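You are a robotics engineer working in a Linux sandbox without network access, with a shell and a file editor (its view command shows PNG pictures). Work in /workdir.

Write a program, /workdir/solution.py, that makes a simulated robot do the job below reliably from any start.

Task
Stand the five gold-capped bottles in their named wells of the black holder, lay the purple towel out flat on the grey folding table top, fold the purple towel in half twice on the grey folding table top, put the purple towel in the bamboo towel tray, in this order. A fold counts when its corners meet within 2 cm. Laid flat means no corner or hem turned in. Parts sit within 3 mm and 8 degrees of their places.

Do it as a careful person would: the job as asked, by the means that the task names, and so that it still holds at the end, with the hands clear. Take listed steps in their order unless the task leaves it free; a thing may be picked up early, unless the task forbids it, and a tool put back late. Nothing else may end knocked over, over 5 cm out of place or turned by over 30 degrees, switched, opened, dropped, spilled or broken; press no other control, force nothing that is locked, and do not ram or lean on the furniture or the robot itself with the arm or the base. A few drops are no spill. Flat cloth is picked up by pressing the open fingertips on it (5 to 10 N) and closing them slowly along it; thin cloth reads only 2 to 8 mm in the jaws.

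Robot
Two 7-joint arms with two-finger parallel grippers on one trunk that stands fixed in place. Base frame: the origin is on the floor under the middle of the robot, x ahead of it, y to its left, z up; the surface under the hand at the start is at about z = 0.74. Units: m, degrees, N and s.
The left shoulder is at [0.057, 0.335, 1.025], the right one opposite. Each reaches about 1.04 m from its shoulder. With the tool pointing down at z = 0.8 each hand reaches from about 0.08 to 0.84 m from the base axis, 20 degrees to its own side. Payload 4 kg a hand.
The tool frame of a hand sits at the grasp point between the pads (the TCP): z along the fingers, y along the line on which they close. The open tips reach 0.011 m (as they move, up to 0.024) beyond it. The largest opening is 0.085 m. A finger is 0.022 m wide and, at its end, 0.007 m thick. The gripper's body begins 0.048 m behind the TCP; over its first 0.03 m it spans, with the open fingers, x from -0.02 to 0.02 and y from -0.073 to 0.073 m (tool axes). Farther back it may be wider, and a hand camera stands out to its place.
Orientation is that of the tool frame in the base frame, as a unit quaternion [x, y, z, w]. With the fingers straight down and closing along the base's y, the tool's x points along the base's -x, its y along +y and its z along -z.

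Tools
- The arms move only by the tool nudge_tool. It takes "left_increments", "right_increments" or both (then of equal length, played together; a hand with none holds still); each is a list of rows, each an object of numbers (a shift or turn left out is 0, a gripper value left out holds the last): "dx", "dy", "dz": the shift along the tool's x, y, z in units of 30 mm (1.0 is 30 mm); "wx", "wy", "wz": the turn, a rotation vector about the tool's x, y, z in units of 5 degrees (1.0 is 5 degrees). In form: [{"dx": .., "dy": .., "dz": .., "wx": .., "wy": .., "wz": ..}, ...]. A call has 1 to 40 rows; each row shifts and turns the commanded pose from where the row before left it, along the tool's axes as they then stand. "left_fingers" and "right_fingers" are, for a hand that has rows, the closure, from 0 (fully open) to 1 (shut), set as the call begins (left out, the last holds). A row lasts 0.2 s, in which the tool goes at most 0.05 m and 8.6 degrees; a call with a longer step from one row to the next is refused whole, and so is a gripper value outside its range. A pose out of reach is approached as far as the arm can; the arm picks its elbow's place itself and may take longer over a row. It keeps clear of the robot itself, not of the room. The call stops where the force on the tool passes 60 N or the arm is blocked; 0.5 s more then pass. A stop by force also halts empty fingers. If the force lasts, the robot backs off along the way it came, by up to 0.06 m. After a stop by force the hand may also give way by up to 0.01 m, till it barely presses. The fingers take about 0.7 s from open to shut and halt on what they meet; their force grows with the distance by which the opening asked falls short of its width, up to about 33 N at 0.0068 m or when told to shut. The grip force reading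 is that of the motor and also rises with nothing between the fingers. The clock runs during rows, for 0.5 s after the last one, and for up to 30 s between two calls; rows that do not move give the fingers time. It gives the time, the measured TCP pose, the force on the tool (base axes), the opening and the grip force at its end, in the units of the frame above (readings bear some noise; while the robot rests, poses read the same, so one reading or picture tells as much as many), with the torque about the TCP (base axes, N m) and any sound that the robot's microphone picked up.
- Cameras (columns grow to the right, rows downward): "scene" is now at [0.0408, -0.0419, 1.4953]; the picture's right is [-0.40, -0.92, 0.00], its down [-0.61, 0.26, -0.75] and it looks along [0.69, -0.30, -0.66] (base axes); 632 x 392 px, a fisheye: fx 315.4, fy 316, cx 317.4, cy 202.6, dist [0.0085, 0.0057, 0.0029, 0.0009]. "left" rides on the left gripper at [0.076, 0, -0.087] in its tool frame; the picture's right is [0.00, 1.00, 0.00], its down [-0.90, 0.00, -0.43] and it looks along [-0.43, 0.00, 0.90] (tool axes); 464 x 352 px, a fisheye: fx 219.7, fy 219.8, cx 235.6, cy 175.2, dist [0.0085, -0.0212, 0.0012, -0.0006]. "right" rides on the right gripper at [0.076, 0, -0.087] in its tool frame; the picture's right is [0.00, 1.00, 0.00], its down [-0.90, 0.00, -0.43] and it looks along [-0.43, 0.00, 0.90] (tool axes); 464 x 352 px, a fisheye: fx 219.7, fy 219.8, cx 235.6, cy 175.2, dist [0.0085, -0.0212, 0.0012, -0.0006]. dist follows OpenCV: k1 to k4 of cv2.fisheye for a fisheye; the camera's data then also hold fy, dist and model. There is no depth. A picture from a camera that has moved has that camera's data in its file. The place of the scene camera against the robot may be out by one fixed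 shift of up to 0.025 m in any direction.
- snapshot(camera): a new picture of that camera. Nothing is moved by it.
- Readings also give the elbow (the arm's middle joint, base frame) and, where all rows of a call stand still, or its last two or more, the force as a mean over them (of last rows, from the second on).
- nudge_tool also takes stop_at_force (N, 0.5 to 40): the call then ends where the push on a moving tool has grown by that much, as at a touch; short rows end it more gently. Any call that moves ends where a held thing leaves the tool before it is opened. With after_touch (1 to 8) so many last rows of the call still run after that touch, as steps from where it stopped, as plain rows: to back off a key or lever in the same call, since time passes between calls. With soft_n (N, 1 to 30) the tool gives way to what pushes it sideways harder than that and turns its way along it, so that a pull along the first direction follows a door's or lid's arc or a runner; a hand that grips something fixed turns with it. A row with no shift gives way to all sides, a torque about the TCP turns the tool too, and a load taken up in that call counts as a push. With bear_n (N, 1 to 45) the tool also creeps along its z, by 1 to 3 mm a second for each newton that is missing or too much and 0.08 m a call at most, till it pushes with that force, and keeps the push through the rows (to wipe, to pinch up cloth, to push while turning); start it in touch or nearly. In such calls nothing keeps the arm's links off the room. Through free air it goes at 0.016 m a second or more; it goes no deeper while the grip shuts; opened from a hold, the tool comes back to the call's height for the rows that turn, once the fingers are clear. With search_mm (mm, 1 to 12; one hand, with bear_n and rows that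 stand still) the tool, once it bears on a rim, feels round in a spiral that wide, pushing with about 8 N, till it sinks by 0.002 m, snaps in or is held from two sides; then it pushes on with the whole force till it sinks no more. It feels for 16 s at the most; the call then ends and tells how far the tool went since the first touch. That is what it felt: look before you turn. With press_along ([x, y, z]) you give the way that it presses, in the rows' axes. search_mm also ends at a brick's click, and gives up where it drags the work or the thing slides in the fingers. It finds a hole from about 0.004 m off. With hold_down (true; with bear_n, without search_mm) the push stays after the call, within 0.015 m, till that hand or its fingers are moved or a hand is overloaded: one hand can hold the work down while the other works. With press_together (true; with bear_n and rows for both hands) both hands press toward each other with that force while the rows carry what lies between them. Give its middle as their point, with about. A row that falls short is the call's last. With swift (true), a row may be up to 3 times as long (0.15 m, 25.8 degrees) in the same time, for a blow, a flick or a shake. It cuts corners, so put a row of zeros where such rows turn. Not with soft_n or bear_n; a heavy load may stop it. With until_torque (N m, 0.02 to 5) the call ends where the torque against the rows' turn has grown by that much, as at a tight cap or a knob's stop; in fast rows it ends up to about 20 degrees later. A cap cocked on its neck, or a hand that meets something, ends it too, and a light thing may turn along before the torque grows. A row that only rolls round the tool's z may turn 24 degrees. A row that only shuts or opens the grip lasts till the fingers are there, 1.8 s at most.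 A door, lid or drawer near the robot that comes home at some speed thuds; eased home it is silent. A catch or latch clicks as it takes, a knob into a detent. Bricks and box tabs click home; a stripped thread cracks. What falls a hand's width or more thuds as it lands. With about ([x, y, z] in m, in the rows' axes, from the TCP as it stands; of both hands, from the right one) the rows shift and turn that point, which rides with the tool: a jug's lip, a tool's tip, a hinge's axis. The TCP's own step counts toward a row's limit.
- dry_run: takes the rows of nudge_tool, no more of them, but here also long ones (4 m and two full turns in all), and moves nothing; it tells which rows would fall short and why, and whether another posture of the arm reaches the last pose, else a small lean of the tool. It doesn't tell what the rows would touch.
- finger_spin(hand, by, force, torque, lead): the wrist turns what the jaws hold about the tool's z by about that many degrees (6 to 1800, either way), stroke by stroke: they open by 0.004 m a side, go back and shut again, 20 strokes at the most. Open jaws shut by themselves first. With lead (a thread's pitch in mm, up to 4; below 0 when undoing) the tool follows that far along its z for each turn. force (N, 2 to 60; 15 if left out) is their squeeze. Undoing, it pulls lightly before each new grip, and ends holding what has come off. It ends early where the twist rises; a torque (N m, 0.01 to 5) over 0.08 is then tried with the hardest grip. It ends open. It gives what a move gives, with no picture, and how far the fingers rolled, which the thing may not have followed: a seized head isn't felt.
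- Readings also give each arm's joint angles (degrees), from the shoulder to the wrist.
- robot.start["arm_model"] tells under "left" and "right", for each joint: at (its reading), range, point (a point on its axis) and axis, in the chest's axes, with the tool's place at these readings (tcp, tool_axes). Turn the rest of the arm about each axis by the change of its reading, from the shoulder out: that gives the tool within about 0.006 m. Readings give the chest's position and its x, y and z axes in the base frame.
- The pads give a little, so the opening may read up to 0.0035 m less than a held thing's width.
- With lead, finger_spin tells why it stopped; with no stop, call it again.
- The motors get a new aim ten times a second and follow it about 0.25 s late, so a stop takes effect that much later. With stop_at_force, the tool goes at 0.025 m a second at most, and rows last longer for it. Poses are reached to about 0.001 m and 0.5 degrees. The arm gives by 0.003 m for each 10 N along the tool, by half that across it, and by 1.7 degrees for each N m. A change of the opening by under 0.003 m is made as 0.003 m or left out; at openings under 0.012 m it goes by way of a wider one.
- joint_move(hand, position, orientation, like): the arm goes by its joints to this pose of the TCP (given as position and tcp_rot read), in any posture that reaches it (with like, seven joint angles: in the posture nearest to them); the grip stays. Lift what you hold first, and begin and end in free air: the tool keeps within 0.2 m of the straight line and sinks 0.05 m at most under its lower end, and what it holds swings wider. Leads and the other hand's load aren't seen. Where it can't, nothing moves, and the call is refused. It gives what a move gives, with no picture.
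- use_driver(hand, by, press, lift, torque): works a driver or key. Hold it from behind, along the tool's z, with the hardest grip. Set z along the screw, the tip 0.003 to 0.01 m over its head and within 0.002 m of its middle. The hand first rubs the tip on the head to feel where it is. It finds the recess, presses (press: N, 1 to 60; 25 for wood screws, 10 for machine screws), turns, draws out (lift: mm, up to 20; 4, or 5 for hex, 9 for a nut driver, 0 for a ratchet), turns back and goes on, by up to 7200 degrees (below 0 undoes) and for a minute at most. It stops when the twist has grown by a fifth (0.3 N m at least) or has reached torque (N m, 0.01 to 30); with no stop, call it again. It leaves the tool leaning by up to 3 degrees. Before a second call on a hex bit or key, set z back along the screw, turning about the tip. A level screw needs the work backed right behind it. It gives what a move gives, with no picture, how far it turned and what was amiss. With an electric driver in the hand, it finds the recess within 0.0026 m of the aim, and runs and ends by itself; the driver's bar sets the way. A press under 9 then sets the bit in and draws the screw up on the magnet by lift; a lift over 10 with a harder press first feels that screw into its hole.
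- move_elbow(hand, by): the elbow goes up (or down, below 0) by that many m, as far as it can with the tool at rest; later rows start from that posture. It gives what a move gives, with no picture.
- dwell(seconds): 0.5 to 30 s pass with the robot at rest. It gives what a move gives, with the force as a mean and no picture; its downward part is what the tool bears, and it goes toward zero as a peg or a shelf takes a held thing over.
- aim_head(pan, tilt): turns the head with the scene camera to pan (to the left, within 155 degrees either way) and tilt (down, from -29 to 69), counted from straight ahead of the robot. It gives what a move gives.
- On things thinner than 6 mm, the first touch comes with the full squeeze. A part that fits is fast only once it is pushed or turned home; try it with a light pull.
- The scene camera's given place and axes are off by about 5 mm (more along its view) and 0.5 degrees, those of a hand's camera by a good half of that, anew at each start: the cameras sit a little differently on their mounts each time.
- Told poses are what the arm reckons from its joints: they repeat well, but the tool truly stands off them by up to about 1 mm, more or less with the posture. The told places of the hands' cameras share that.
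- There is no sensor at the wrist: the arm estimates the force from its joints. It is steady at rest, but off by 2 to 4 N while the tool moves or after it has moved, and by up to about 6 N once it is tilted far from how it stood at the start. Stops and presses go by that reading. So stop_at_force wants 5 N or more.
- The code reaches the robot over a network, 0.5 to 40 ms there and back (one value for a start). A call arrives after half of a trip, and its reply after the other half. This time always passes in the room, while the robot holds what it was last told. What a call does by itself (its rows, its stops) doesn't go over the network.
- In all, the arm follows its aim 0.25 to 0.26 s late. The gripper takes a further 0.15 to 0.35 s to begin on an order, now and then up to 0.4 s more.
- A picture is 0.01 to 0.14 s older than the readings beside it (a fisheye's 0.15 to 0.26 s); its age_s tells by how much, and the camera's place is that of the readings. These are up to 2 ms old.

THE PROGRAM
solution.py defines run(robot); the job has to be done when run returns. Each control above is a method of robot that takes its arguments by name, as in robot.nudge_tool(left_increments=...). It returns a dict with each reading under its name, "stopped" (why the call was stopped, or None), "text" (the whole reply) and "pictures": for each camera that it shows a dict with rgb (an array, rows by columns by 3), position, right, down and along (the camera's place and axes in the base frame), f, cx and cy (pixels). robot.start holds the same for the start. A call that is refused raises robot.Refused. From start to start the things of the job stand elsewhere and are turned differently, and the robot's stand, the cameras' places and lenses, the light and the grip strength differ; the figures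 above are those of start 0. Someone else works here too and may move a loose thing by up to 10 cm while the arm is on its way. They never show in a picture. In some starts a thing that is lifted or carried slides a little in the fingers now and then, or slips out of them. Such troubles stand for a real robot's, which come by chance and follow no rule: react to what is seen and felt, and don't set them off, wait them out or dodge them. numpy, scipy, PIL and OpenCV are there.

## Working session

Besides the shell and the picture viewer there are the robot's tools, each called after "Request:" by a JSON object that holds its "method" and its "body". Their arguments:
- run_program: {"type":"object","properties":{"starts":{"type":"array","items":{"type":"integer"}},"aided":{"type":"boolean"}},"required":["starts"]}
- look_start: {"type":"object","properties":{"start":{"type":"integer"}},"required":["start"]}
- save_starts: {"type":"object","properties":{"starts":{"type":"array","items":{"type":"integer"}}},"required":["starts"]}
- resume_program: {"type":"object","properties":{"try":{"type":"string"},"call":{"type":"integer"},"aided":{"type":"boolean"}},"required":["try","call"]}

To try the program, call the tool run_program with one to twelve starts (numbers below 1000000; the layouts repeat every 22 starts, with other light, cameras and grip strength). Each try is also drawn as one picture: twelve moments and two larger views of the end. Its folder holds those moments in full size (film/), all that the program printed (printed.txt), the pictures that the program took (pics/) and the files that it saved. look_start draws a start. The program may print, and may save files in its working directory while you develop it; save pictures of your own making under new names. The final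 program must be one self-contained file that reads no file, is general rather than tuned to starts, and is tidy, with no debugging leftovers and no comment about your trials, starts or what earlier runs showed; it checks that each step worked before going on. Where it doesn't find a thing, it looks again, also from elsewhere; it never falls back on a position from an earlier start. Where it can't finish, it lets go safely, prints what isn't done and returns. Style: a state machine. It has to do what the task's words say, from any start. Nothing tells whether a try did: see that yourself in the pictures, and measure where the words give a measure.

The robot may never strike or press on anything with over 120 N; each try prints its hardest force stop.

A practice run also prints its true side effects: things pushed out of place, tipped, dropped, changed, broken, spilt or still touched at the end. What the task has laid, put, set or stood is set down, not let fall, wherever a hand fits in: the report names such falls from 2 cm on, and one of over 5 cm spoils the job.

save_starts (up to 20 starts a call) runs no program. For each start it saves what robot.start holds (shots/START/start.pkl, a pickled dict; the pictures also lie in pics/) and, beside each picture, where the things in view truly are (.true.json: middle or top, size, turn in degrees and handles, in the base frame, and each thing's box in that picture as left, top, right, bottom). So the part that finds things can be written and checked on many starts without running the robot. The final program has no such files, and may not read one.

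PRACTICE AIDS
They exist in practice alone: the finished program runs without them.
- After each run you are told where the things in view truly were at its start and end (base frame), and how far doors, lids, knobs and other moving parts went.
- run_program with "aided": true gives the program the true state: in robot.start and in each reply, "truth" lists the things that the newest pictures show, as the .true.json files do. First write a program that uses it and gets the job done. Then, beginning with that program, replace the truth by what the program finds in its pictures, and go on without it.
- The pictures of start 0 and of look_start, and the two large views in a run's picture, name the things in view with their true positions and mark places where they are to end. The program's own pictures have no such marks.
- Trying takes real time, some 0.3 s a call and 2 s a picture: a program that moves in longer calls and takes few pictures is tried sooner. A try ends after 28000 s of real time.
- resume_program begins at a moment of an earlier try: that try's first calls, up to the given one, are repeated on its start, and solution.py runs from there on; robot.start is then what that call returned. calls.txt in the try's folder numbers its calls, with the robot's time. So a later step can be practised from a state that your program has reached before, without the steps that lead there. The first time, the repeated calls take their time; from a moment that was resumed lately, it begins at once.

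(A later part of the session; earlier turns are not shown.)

Request:
{"method": "run_program", "body": {"starts": [220,221,222,224,226,228,230,231,233,235,239,241], "aided": true}}

```text
start 220: the program ran to its end; ended at 339 s after 140 calls; force stops 0; side effects: none; picture: runs/026_start220/film.png
truly, at the start (base frame, m): green cuticle gel bottle middle [0.389, 0.255, 0.777], turned 135.0 degrees; blue primer bottle middle [0.462, 0.245, 0.777], turned -123.0 degrees; pink base coat bottle middle [0.586, 0.257, 0.777], turned -14.0 degrees; red color coat bottle middle [0.543, 0.318, 0.777], turned -161.0 degrees; white top coat bottle middle [0.536, 0.249, 0.777], turned 65.0 degrees; purple towel middle [0.775, -0.05, 0.759], its own corners [[0.893, 0.004, 0.744], [0.793, -0.062, 0.743], [0.802, -0.173, 0.743], [0.641, -0.014, 0.743]], 31% lying open; grey folding table top top [0.62, -0.27, 0.74], turned -90.0 degrees; towel tray top [0.48, 0.07, 0.745], turned -90.0 degrees; bamboo towel tray middle [0.48, 0.07, 0.751], turned -90.0 degrees; black bottle holder middle [0.67, 0.202, 0.751], turned -90.0 degrees
truly, at the end (base frame, m): green cuticle gel bottle middle [0.389, 0.255, 0.777], turned 135.0 degrees; blue primer bottle middle [0.462, 0.245, 0.777], turned -123.0 degrees; pink base coat bottle middle [0.586, 0.257, 0.777], turned -14.0 degrees; red color coat bottle middle [0.543, 0.318, 0.777], turned -161.0 degrees; white top coat bottle middle [0.536, 0.249, 0.777], turned 65.0 degrees; purple towel middle [0.514, -0.251, 0.752], its own corners [[0.551, -0.283, 0.757], [0.427, -0.412, 0.748], [0.604, -0.265, 0.743], [0.539, -0.044, 0.743]], 43% lying open; grey folding table top top [0.62, -0.27, 0.74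], turned -90.0 degrees; towel tray top [0.49, 0.077, 0.745], turned -86.0 degrees; folded yellow t-shirt middle [0.48, -0.744, 0.771], turned -89.0 degrees; folded yellow t-shirt middle [0.49, -0.74, 0.75], turned -91.0 degrees; bamboo towel tray middle [0.49, 0.077, 0.751], turned -86.0 degrees; black bottle holder middle [0.67, 0.202, 0.751], turned -90.0 degrees
spread: stopped in row 4 (left hand): the held thing left the tool; the commanded pose is now the measured one
shake_out: stopped in row 4 (right hand): the held thing left the tool; the commanded pose is now the measured one
shake_out: the fingers caught no cloth
shake_out: stopped in row 4 (right hand): the held thing left the tool; the commanded pose is now the measured one
shake_out: stopped in row 4 (right hand): the held thing left the tool; the commanded pose is now the measured one
Not done: bottles in their wells; towel laid flat; first fold; second fold; towel in the tray

start 221: the program ran to its end; ended at 411 s after 157 calls; force stops 0; side effects: none; picture: runs/026_start221/film.png
truly, at the start (base frame, m): green cuticle gel bottle middle [0.287, 0.285, 0.777], turned -86.0 degrees; blue primer bottle middle [0.49, 0.339, 0.777], turned -85.0 degrees; pink base coat bottle middle [0.445, 0.285, 0.777], turned -168.0 degrees; red color coat bottle middle [0.286, 0.363, 0.777], turned -22.0 degrees; white top coat bottle middle [0.358, 0.314, 0.777], turned -100.0 degrees; purple towel middle [0.679, -0.047, 0.761], its own corners [[0.786, 0.021, 0.748], [0.692, -0.059, 0.742], [0.728, -0.168, 0.748], [0.552, -0.026, 0.743]], 28% lying open; grey folding table top top [0.52, -0.22, 0.74], turned -90.0 degrees; towel tray top [0.38, 0.12, 0.745], turned -90.0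 degrees; black bottle holder middle [0.57, 0.252, 0.751], turned -90.0 degrees; bamboo towel tray middle [0.38, 0.12, 0.751], turned -90.0 degrees
truly, at the end (base frame, m): green cuticle gel bottle middle [0.287, 0.285, 0.777], turned -86.0 degrees; blue primer bottle middle [0.49, 0.339, 0.777], turned -85.0 degrees; pink base coat bottle middle [0.445, 0.285, 0.777], turned -168.0 degrees; red color coat bottle middle [0.286, 0.363, 0.777], turned -22.0 degrees; white top coat bottle middle [0.358, 0.314, 0.777], turned -100.0 degrees; purple towel middle [0.37, 0.11, 0.758], its own corners [[0.467, 0.17, 0.749], [0.414, -0.022, 0.744], [0.458, 0.17, 0.764], [0.47, 0.203, 0.75]], 35% lying open; grey folding table top top [0.52, -0.22, 0.74], turned -90.0 degrees; towel tray top [0.38, 0.12, 0.745], turned -90.0 degrees; folded yellow t-shirt middle [0.38, -0.695, 0.771], turned -89.0 degrees; folded yellow t-shirt middle [0.39, -0.69, 0.75], turned -91.0 degrees; black bottle holder middle [0.57, 0.252, 0.751], turned -90.0 degrees; small yellow t-shirt middle [0.642, -0.662, 0.77], its own corners (two of the hem, then the upper outer ends) [[0.607, -0.678, 0.748], [0.635, -0.68, 0.741], [0.699, -0.747, 0.741], [0.614, -0.562, 0.741]], the middle of its top edge [0.684, -0.636, 0.741], 21% lying open; bamboo towel tray middle [0.38, 0.12, 0.751], turned -90.0 degrees
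Not done: bottles in their wells

start 222: the program ran to its end; ended at 387 s after 148 calls; force stops 0; side effects: towel tray was pushed out of place; picture: runs/026_start222/film.png
truly, at the start (base frame, m): green cuticle gel bottle middle [0.444, 0.417, 0.777], turned 50.0 degrees; blue primer bottle middle [0.428, 0.356, 0.777], turned 104.0 degrees; pink base coat bottle middle [0.358, 0.328, 0.777], turned -95.0 degrees; red color coat bottle middle [0.375, 0.407, 0.777], turned -25.0 degrees; white top coat bottle middle [0.307, 0.425, 0.777], turned 13.0 degrees; purple towel middle [0.7, -0.017, 0.759], its own corners [[0.806, 0.061, 0.746], [0.721, -0.025, 0.742], [0.761, -0.131, 0.748], [0.558, -0.013, 0.743]], 31% lying open; grey folding table top top [0.57, -0.17, 0.74], turned -90.0 degrees; towel tray top [0.43, 0.17, 0.745], turned -90.0 degrees; bamboo towel tray middle [0.43, 0.17, 0.751], turned -90.0 degrees; black bottle holder middle [0.62, 0.302, 0.751], turned -90.0 degrees
truly, at the end (base frame, m): green cuticle gel bottle middle [0.444, 0.417, 0.777], turned 50.0 degrees; blue primer bottle middle [0.428, 0.356, 0.777], turned 104.0 degrees; pink base coat bottle middle [0.366, 0.341, 0.777], turned -79.0 degrees; red color coat bottle middle [0.375, 0.407, 0.777], turned -25.0 degrees; white top coat bottle middle [0.307, 0.425, 0.777], turned 13.0 degrees; purple towel middle [0.508, -0.161, 0.756], its own corners [[0.531, -0.18, 0.77], [0.494, -0.369, 0.745], [0.607, -0.227, 0.75], [0.521, 0.055, 0.743]], 61% lying open; grey folding table top top [0.57, -0.17, 0.74], turned -90.0 degrees; towel tray top [0.43, -0.113, 0.745], turned 148.0 degrees; folded yellow t-shirt middle [0.43, -0.645, 0.771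], turned -89.0 degrees; folded yellow t-shirt middle [0.44, -0.64, 0.75], turned -91.0 degrees; black bottle holder middle [0.636, 0.302, 0.751], turned -82.0 degrees; small yellow t-shirt middle [0.692, -0.612, 0.77], its own corners (two of the hem, then the upper outer ends) [[0.657, -0.628, 0.748], [0.685, -0.63, 0.741], [0.749, -0.697, 0.741], [0.664, -0.512, 0.741]], the middle of its top edge [0.734, -0.586, 0.741], 21% lying open
spread: the fingers caught no cloth
Not done: bottles in their wells; towel laid flat; first fold; second fold; towel in the tray

start 224: the program ran to its end; ended at 370 s after 150 calls; force stops 0; side effects: none; picture: runs/026_start224/film.png
truly, at the start (base frame, m): green cuticle gel bottle middle [0.469, 0.18, 0.777], turned 165.0 degrees; blue primer bottle middle [0.385, 0.221, 0.777], turned -1.0 degrees; pink base coat bottle middle [0.506, 0.267, 0.777], turned -178.0 degrees; red color coat bottle middle [0.566, 0.267, 0.777], turned 49.0 degrees; white top coat bottle middle [0.551, 0.196, 0.777], turned -145.0 degrees; purple towel middle [0.76, -0.097, 0.76], its own corners [[0.876, -0.038, 0.745], [0.775, -0.109, 0.743], [0.799, -0.173, 0.766], [0.63, -0.083, 0.743]], 29% lying open; grey folding table top top [0.62, -0.32, 0.74], turned -90.0 degrees; towel tray top [0.48, 0.02, 0.745], turned -90.0 degrees; bamboo towel tray middle [0.48, 0.02, 0.751], turned -90.0 degrees; black bottle holder middle [0.67, 0.152, 0.751], turned -90.0 degrees
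truly, at the end (base frame, m): green cuticle gel bottle middle [0.469, 0.18, 0.777], turned 165.0 degrees; blue primer bottle middle [0.385, 0.221, 0.777], turned -1.0 degrees; pink base coat bottle middle [0.506, 0.267, 0.777], turned -178.0 degrees; red color coat bottle middle [0.566, 0.267, 0.777], turned 49.0 degrees; white top coat bottle middle [0.551, 0.196, 0.777], turned -145.0 degrees; purple towel middle [0.493, -0.304, 0.748], its own corners [[0.593, -0.272, 0.743], [0.541, -0.113, 0.772], [0.638, -0.391, 0.751], [0.412, -0.494, 0.745]], 60% lying open; grey folding table top top [0.62, -0.32, 0.74], turned -90.0 degrees; towel tray top [0.471, 0.001, 0.745], turned -93.0 degrees; folded yellow t-shirt middle [0.48, -0.795, 0.771], turned -89.0 degrees; folded yellow t-shirt middle [0.49, -0.791, 0.75], turned -91.0 degrees; bamboo towel tray middle [0.471, 0.001, 0.751], turned -93.0 degrees; black bottle holder middle [0.67, 0.152, 0.751], turned -90.0 degrees
spread: the fingers caught no cloth
spread: the fingers caught no cloth
Not done: bottles in their wells; towel laid flat; first fold; second fold; towel in the tray

start 226: the program ran to its end; ended at 407 s after 151 calls; force stops 0; side effects: towel tray was pushed out of place; picture: runs/026_start226/film.png
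truly, at the start (base frame, m): green cuticle gel bottle middle [0.501, 0.392, 0.777], turned 85.0 degrees; blue primer bottle middle [0.442, 0.353, 0.777], turned 115.0 degrees; pink base coat bottle middle [0.452, 0.428, 0.777], turned -172.0 degrees; red color coat bottle middle [0.55, 0.333, 0.777], turned -152.0 degrees; white top coat bottle middle [0.377, 0.363, 0.777], turned -134.0 degrees; purple towel middle [0.776, 0.05, 0.76], its own corners [[0.86, 0.147, 0.748], [0.791, 0.048, 0.742], [0.867, -0.006, 0.764], [0.642, 0.021, 0.743]], 29% lying open; grey folding table top top [0.62, -0.17, 0.74], turned -90.0 degrees; towel tray top [0.48, 0.17, 0.745], turned -90.0 degrees; bamboo towel tray middle [0.48, 0.17, 0.751], turned -90.0 degrees; black bottle holder middle [0.67, 0.302, 0.751], turned -90.0 degrees
truly, at the end (base frame, m): green cuticle gel bottle middle [0.501, 0.392, 0.777], turned 85.0 degrees; blue primer bottle middle [0.457, 0.375, 0.777], turned 167.0 degrees; pink base coat bottle middle [0.452, 0.428, 0.777], turned -172.0 degrees; red color coat bottle middle [0.569, 0.348, 0.777], turned -122.0 degrees; white top coat bottle middle [0.377, 0.363, 0.777], turned -134.0 degrees; purple towel middle [0.512, -0.17, 0.756], its own corners [[0.526, 0.056, 0.759], [0.621, -0.23, 0.758], [0.556, -0.381, 0.76], [0.36, -0.2, 0.743]], 55% lying open; grey folding table top top [0.62, -0.17, 0.74], turned -90.0 degrees; towel tray top [0.578, -0.058, 0.745], turned 156.0 degrees; folded yellow t-shirt middle [0.48, -0.645, 0.771], turned -89.0 degrees; folded yellow t-shirt middle [0.49, -0.641, 0.75], turned -91.0 degrees
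spread: a pose was out of reach
Not done: bottles in their wells; towel laid flat; first fold; second fold; towel in the tray

start 228: the program ran to its end; ended at 362 s after 147 calls; force stops 0; side effects: none; picture: runs/026_start228/film.png
truly, at the start (base frame, m): green cuticle gel bottle middle [0.461, 0.298, 0.777], turned -49.0 degrees; blue primer bottle middle [0.373, 0.231, 0.777], turned -39.0 degrees; pink base coat bottle middle [0.546, 0.307, 0.777], turned -18.0 degrees; red color coat bottle middle [0.452, 0.234, 0.777], turned -117.0 degrees; white top coat bottle middle [0.319, 0.306, 0.777], turned -133.0 degrees; purple towel middle [0.707, -0.044, 0.759], its own corners [[0.806, 0.033, 0.744], [0.726, -0.051, 0.743], [0.777, -0.14, 0.743], [0.556, -0.037, 0.743]], 32% lying open; grey folding table top top [0.57, -0.27, 0.74], turned -90.0 degrees; towel tray top [0.43, 0.07, 0.745], turned -90.0 degrees; black bottle holder middle [0.62, 0.202, 0.751], turned -90.0 degrees; bamboo towel tray middle [0.43, 0.07, 0.751], turned -90.0 degrees
truly, at the end (base frame, m): green cuticle gel bottle middle [0.461, 0.298, 0.777], turned -49.0 degrees; blue primer bottle middle [0.373, 0.231, 0.777], turned -39.0 degrees; pink base coat bottle middle [0.546, 0.307, 0.777], turned -18.0 degrees; red color coat bottle middle [0.452, 0.234, 0.777], turned -117.0 degrees; white top coat bottle middle [0.319, 0.306, 0.777], turned -133.0 degrees; purple towel middle [0.431, -0.259, 0.752], its own corners [[0.454, -0.096, 0.769], [0.475, -0.13, 0.743], [0.536, -0.421, 0.743], [0.476, -0.334, 0.743]], 47% lying open; grey folding table top top [0.57, -0.27, 0.74], turned -90.0 degrees; towel tray top [0.448, 0.049, 0.745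], turned -90.0 degrees; folded yellow t-shirt middle [0.43, -0.745, 0.771], turned -89.0 degrees; folded yellow t-shirt middle [0.44, -0.74, 0.75], turned -91.0 degrees; black bottle holder middle [0.62, 0.202, 0.751], turned -90.0 degrees; bamboo towel tray middle [0.448, 0.049, 0.751], turned -90.0 degrees; small yellow t-shirt middle [0.692, -0.712, 0.77], its own corners (two of the hem, then the upper outer ends) [[0.657, -0.728, 0.748], [0.685, -0.73, 0.741], [0.749, -0.797, 0.741], [0.664, -0.612, 0.741]], the middle of its top edge [0.734, -0.686, 0.741], 21% lying open
shake_out: the fingers caught no cloth
spread: the fingers caught no cloth
Not done: bottles in their wells; towel laid flat; first fold; second fold; towel in the tray

start 230: the program ran to its end; ended at 379 s after 150 calls; force stops 0; side effects: towel tray was pushed out of place; picture: runs/026_start230/film.png
truly, at the start (base frame, m): green cuticle gel bottle middle [0.453, 0.462, 0.777], turned -80.0 degrees; blue primer bottle middle [0.6, 0.388, 0.777], turned 96.0 degrees; pink base coat bottle middle [0.432, 0.394, 0.777], turned 40.0 degrees; red color coat bottle middle [0.541, 0.384, 0.777], turned -150.0 degrees; white top coat bottle middle [0.53, 0.485, 0.777], turned 99.0 degrees; purple towel middle [0.774, 0.09, 0.762], its own corners [[0.856, 0.187, 0.746], [0.789, 0.083, 0.742], [0.86, 0.018, 0.765], [0.632, 0.085, 0.743]], 29% lying open; grey folding table top top [0.62, -0.12, 0.74], turned -90.0 degrees; towel tray top [0.48, 0.22, 0.745], turned -90.0 degrees; black bottle holder middle [0.67, 0.352, 0.751], turned -90.0 degrees; bamboo towel tray middle [0.48, 0.22, 0.751], turned -90.0 degrees
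truly, at the end (base frame, m): green cuticle gel bottle middle [0.453, 0.462, 0.777], turned -80.0 degrees; blue primer bottle middle [0.6, 0.388, 0.777], turned 96.0 degrees; pink base coat bottle middle [0.445, 0.408, 0.777], turned 96.0 degrees; red color coat bottle middle [0.541, 0.384, 0.777], turned -150.0 degrees; white top coat bottle middle [0.53, 0.485, 0.777], turned 99.0 degrees; purple towel middle [0.451, -0.015, 0.753], its own corners [[0.464, 0.057, 0.771], [0.363, -0.212, 0.756], [0.63, -0.091, 0.75], [0.537, 0.166, 0.743]], 72% lying open; grey folding table top top [0.62, -0.12, 0.74], turned -90.0 degrees; towel tray top [0.53, -0.036, 0.745], turned 131.0 degrees; folded yellow t-shirt middle [0.48, -0.595, 0.771], turned -89.0 degrees; folded yellow t-shirt middle [0.49, -0.591, 0.75], turned -91.0 degrees; black bottle holder middle [0.689, 0.35, 0.751], turned -83.0 degrees
spread: the fingers caught no cloth
spread: the fingers caught no cloth
Not done: bottles in their wells; towel laid flat; first fold; second fold; towel in the tray

start 231: the program ran to its end; ended at 407 s after 147 calls; force stops 0; side effects: towel tray was pushed out of place; picture: runs/026_start231/film.png
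truly, at the start (base frame, m): green cuticle gel bottle middle [0.638, 0.438, 0.777], turned -35.0 degrees; blue primer bottle middle [0.577, 0.437, 0.777], turned -30.0 degrees; pink base coat bottle middle [0.527, 0.513, 0.777], turned 73.0 degrees; red color coat bottle middle [0.619, 0.492, 0.777], turned -13.0 degrees; white top coat bottle middle [0.42, 0.476, 0.777], turned 69.0 degrees; purple towel middle [0.813, 0.123, 0.761], its own corners [[0.918, 0.199, 0.746], [0.829, 0.113, 0.742], [0.855, 0.014, 0.743], [0.689, 0.131, 0.743]], 28% lying open; grey folding table top top [0.67, -0.07, 0.74], turned -90.0 degrees; towel tray top [0.53, 0.27, 0.745], turned -90.0 degrees; bamboo towel tray middle [0.53, 0.27, 0.751], turned -90.0 degrees; black bottle holder middle [0.72, 0.402, 0.751], turned -90.0 degrees
truly, at the end (base frame, m): green cuticle gel bottle middle [0.638, 0.438, 0.777], turned -35.0 degrees; blue primer bottle middle [0.577, 0.437, 0.777], turned -30.0 degrees; pink base coat bottle middle [0.527, 0.513, 0.777], turned 73.0 degrees; red color coat bottle middle [0.619, 0.492, 0.777], turned -13.0 degrees; white top coat bottle middle [0.42, 0.476, 0.777], turned 69.0 degrees; purple towel middle [0.57, -0.071, 0.752], its own corners [[0.584, -0.263, 0.745], [0.648, -0.165, 0.76], [0.606, 0.125, 0.769], [0.488, -0.135, 0.77]], 50% lying open; grey folding table top top [0.67, -0.07, 0.74], turned -90.0 degrees; towel tray top [0.704, 0.071, 0.745], turned 122.0 degrees; folded yellow t-shirt middle [0.53, -0.545, 0.771], turned -89.0 degrees; folded yellow t-shirt middle [0.54, -0.541, 0.75], turned -91.0 degrees
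spread: the fingers caught no cloth
Not done: bottles in their wells; towel laid flat; first fold; second fold; towel in the tray

start 233: the program ran to its end; ended at 254 s after 99 calls; force stops 0; side effects: none; picture: runs/026_start233/film.png
truly, at the start (base frame, m): green cuticle gel bottle middle [0.451, 0.361, 0.777], turned -4.0 degrees; blue primer bottle middle [0.527, 0.39, 0.777], turned 149.0 degrees; pink base coat bottle middle [0.405, 0.356, 0.777], turned -7.0 degrees; red color coat bottle middle [0.616, 0.398, 0.777], turned 85.0 degrees; white top coat bottle middle [0.593, 0.33, 0.777], turned -82.0 degrees; purple towel middle [0.8, 0.008, 0.759], its own corners [[0.909, 0.073, 0.746], [0.815, -0.004, 0.743], [0.789, -0.147, 0.743], [0.669, 0.023, 0.743]], 32% lying open; grey folding table top top [0.67, -0.17, 0.74], turned -90.0 degrees; towel tray top [0.53, 0.17, 0.745], turned -90.0 degrees; bamboo towel tray middle [0.53, 0.17, 0.751], turned -90.0 degrees; black bottle holder middle [0.72, 0.302, 0.751], turned -90.0 degrees
truly, at the end (base frame, m): green cuticle gel bottle middle [0.451, 0.361, 0.777], turned -4.0 degrees; blue primer bottle middle [0.527, 0.39, 0.777], turned 149.0 degrees; pink base coat bottle middle [0.405, 0.356, 0.777], turned -7.0 degrees; red color coat bottle middle [0.616, 0.398, 0.777], turned 85.0 degrees; white top coat bottle middle [0.593, 0.33, 0.777], turned -82.0 degrees; purple towel middle [0.534, 0.101, 0.761], its own corners [[0.62, 0.059, 0.752], [0.622, 0.224, 0.748], [0.607, 0.231, 0.756], [0.619, 0.061, 0.758]], 35% lying open; grey folding table top top [0.67, -0.17, 0.74], turned -90.0 degrees; towel tray top [0.536, 0.147, 0.745], turned -90.0 degrees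; folded yellow t-shirt middle [0.53, -0.645, 0.771], turned -89.0 degrees; folded yellow t-shirt middle [0.54, -0.641, 0.75], turned -91.0 degrees; bamboo towel tray middle [0.536, 0.147, 0.751], turned -90.0 degrees
Not done: bottles in their wells

start 235: the program ran to its end; ended at 172 s after 71 calls; force stops 0; side effects: none; picture: runs/026_start235/film.png
truly, at the start (base frame, m): green cuticle gel bottle middle [0.324, 0.246, 0.777], turned 163.0 degrees; blue primer bottle middle [0.554, 0.249, 0.777], turned -87.0 degrees; pink base coat bottle middle [0.504, 0.23, 0.777], turned -137.0 degrees; red color coat bottle middle [0.395, 0.252, 0.777], turned 176.0 degrees; white top coat bottle middle [0.388, 0.303, 0.777], turned 166.0 degrees; purple towel middle [0.716, -0.095, 0.76], its own corners [[0.818, -0.011, 0.745], [0.739, -0.106, 0.743], [0.739, -0.257, 0.743], [0.575, -0.088, 0.743]], 35% lying open; grey folding table top top [0.57, -0.27, 0.74], turned -90.0 degrees; towel tray top [0.43, 0.07, 0.745], turned -90.0 degrees; bamboo towel tray middle [0.43, 0.07, 0.751], turned -90.0 degrees; black bottle holder middle [0.62, 0.202, 0.751], turned -90.0 degrees
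truly, at the end (base frame, m): green cuticle gel bottle middle [0.324, 0.246, 0.777], turned 163.0 degrees; blue primer bottle middle [0.554, 0.249, 0.777], turned -87.0 degrees; pink base coat bottle middle [0.504, 0.23, 0.777], turned -137.0 degrees; red color coat bottle middle [0.395, 0.252, 0.777], turned 176.0 degrees; white top coat bottle middle [0.388, 0.303, 0.777], turned 166.0 degrees; purple towel middle [0.425, 0.067, 0.757], its own corners [[0.529, 0.026, 0.748], [0.516, 0.143, 0.755], [0.509, 0.151, 0.749], [0.5, 0.134, 0.748]], 33% lying open; grey folding table top top [0.57, -0.27, 0.74], turned -90.0 degrees; towel tray top [0.43, 0.07, 0.745], turned -90.0 degrees; folded yellow t-shirt middle [0.43, -0.745, 0.771], turned -89.0 degrees; folded yellow t-shirt middle [0.44, -0.74, 0.75], turned -91.0 degrees; bamboo towel tray middle [0.43, 0.07, 0.751], turned -90.0 degrees; black bottle holder middle [0.62, 0.202, 0.751], turned -90.0 degrees; small yellow t-shirt middle [0.692, -0.712, 0.77], its own corners (two of the hem, then the upper outer ends) [[0.657, -0.728, 0.748], [0.685, -0.73, 0.741], [0.749, -0.797, 0.741], [0.664, -0.612, 0.741]], the middle of its top edge [0.734, -0.686, 0.741], 21% lying open
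Not done: bottles in their wells

start 239: the program ran to its end; ended at 383 s after 147 calls; force stops 0; side effects: none; picture: runs/026_start239/film.png
truly, at the start (base frame, m): green cuticle gel bottle middle [0.419, 0.366, 0.777], turned 121.0 degrees; blue primer bottle middle [0.471, 0.305, 0.777], turned -43.0 degrees; pink base coat bottle middle [0.405, 0.296, 0.777], turned -22.0 degrees; red color coat bottle middle [0.481, 0.392, 0.777], turned 167.0 degrees; white top coat bottle middle [0.588, 0.349, 0.777], turned -57.0 degrees; purple towel middle [0.772, -0.085, 0.759], its own corners [[0.877, -0.017, 0.745], [0.791, -0.094, 0.742], [0.837, -0.181, 0.743], [0.63, -0.08, 0.743]], 30% lying open; grey folding table top top [0.62, -0.22, 0.74], turned -90.0 degrees; towel tray top [0.48, 0.12, 0.745], turned -90.0 degrees; bamboo towel tray middle [0.48, 0.12, 0.751], turned -90.0 degrees; black bottle holder middle [0.67, 0.252, 0.751], turned -90.0 degrees
truly, at the end (base frame, m): green cuticle gel bottle middle [0.419, 0.366, 0.777], turned 121.0 degrees; blue primer bottle middle [0.471, 0.305, 0.777], turned -43.0 degrees; pink base coat bottle middle [0.405, 0.296, 0.777], turned -22.0 degrees; red color coat bottle middle [0.481, 0.392, 0.777], turned 167.0 degrees; white top coat bottle middle [0.588, 0.349, 0.777], turned -57.0 degrees; purple towel middle [0.505, -0.229, 0.752], its own corners [[0.526, -0.008, 0.765], [0.529, -0.285, 0.757], [0.479, -0.365, 0.746], [0.508, -0.305, 0.769]], 44% lying open; grey folding table top top [0.62, -0.22, 0.74], turned -90.0 degrees; towel tray top [0.488, 0.115, 0.745], turned -89.0 degrees; folded yellow t-shirt middle [0.48, -0.695, 0.771], turned -89.0 degrees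; folded yellow t-shirt middle [0.49, -0.691, 0.75], turned -91.0 degrees; bamboo towel tray middle [0.488, 0.115, 0.751], turned -89.0 degrees; black bottle holder middle [0.67, 0.252, 0.751], turned -90.0 degrees
spread: the fingers caught no cloth
Not done: bottles in their wells; first fold; second fold; towel in the tray

start 241: the program ran to its end; ended at 380 s after 146 calls; force stops 0; side effects: none; picture: runs/026_start241/film.png
truly, at the start (base frame, m): green cuticle gel bottle middle [0.364, 0.113, 0.777], turned 176.0 degrees; blue primer bottle middle [0.269, 0.123, 0.777], turned 159.0 degrees; pink base coat bottle middle [0.475, 0.141, 0.777], turned 0.0 degrees; red color coat bottle middle [0.438, 0.08, 0.777], turned 81.0 degrees; white top coat bottle middle [0.31, 0.18, 0.777], turned 18.0 degrees; purple towel middle [0.669, -0.219, 0.762], its own corners [[0.775, -0.146, 0.748], [0.682, -0.232, 0.743], [0.718, -0.319, 0.743], [0.538, -0.184, 0.743]], 29% lying open; grey folding table top top [0.52, -0.42, 0.74], turned -90.0 degrees; towel tray top [0.38, -0.08, 0.745], turned -90.0 degrees; black bottle holder middle [0.57, 0.052, 0.751], turned -90.0 degrees; bamboo towel tray middle [0.38, -0.08, 0.751], turned -90.0 degrees
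truly, at the end (base frame, m): green cuticle gel bottle middle [0.364, 0.113, 0.777], turned 176.0 degrees; blue primer bottle middle [0.269, 0.123, 0.777], turned 159.0 degrees; pink base coat bottle middle [0.475, 0.141, 0.777], turned 0.0 degrees; red color coat bottle middle [0.438, 0.08, 0.777], turned 81.0 degrees; white top coat bottle middle [0.31, 0.18, 0.777], turned 18.0 degrees; purple towel middle [0.512, -0.403, 0.749], its own corners [[0.575, -0.517, 0.75], [0.531, -0.593, 0.76], [0.501, -0.333, 0.743], [0.537, -0.214, 0.778]], 49% lying open; grey folding table top top [0.52, -0.42, 0.74], turned -90.0 degrees; towel tray top [0.406, -0.119, 0.745], turned -91.0 degrees; folded yellow t-shirt middle [0.38, -0.895, 0.771], turned -89.0 degrees; folded yellow t-shirt middle [0.39, -0.89, 0.75], turned -91.0 degrees; black bottle holder middle [0.57, 0.052, 0.751], turned -90.0 degrees; small yellow t-shirt middle [0.642, -0.862, 0.77], its own corners (two of the hem, then the upper outer ends) [[0.607, -0.878, 0.748], [0.635, -0.88, 0.741], [0.699, -0.947, 0.741], [0.614, -0.762, 0.741]], the middle of its top edge [0.684, -0.836, 0.741], 21% lying open; bamboo towel tray middle [0.406, -0.119, 0.751], turned -91.0 degrees
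spread: the fingers caught no cloth
spread: the fingers caught no cloth
shake_out: the fingers caught no cloth
Not done: bottles in their wells; towel laid flat; first fold; second fold; towel in the tray
```

```bash
cd /workdir; ls; ls src tools; wc -l src/*.py
```

```text
__pycache__
build.py
cam.py
counter.txt
dev.py
lib0.py
lib1.py
pics
runs
shots
solution.py
src
start0
tools
v
src:
a_base.py
b_things.py
c_bottles.py
d_towel.py
e_plans.py
m_job.py
n_towel.py
z_end.py

tools:
c1.py
cat.py
h1.py
l1.py
off.py
pk.py
s1.py
sheet.py
sheet2.py
t1.py
t2.py
t3.py
t4.py
t5.py
top.py
truths.py
tw.py
  383 src/a_base.py
  139 src/b_things.py
  138 src/c_bottles.py
   87 src/d_towel.py
   67 src/e_plans.py
  322 src/m_job.py
  240 src/n_towel.py
   41 src/z_end.py
 1417 total
```

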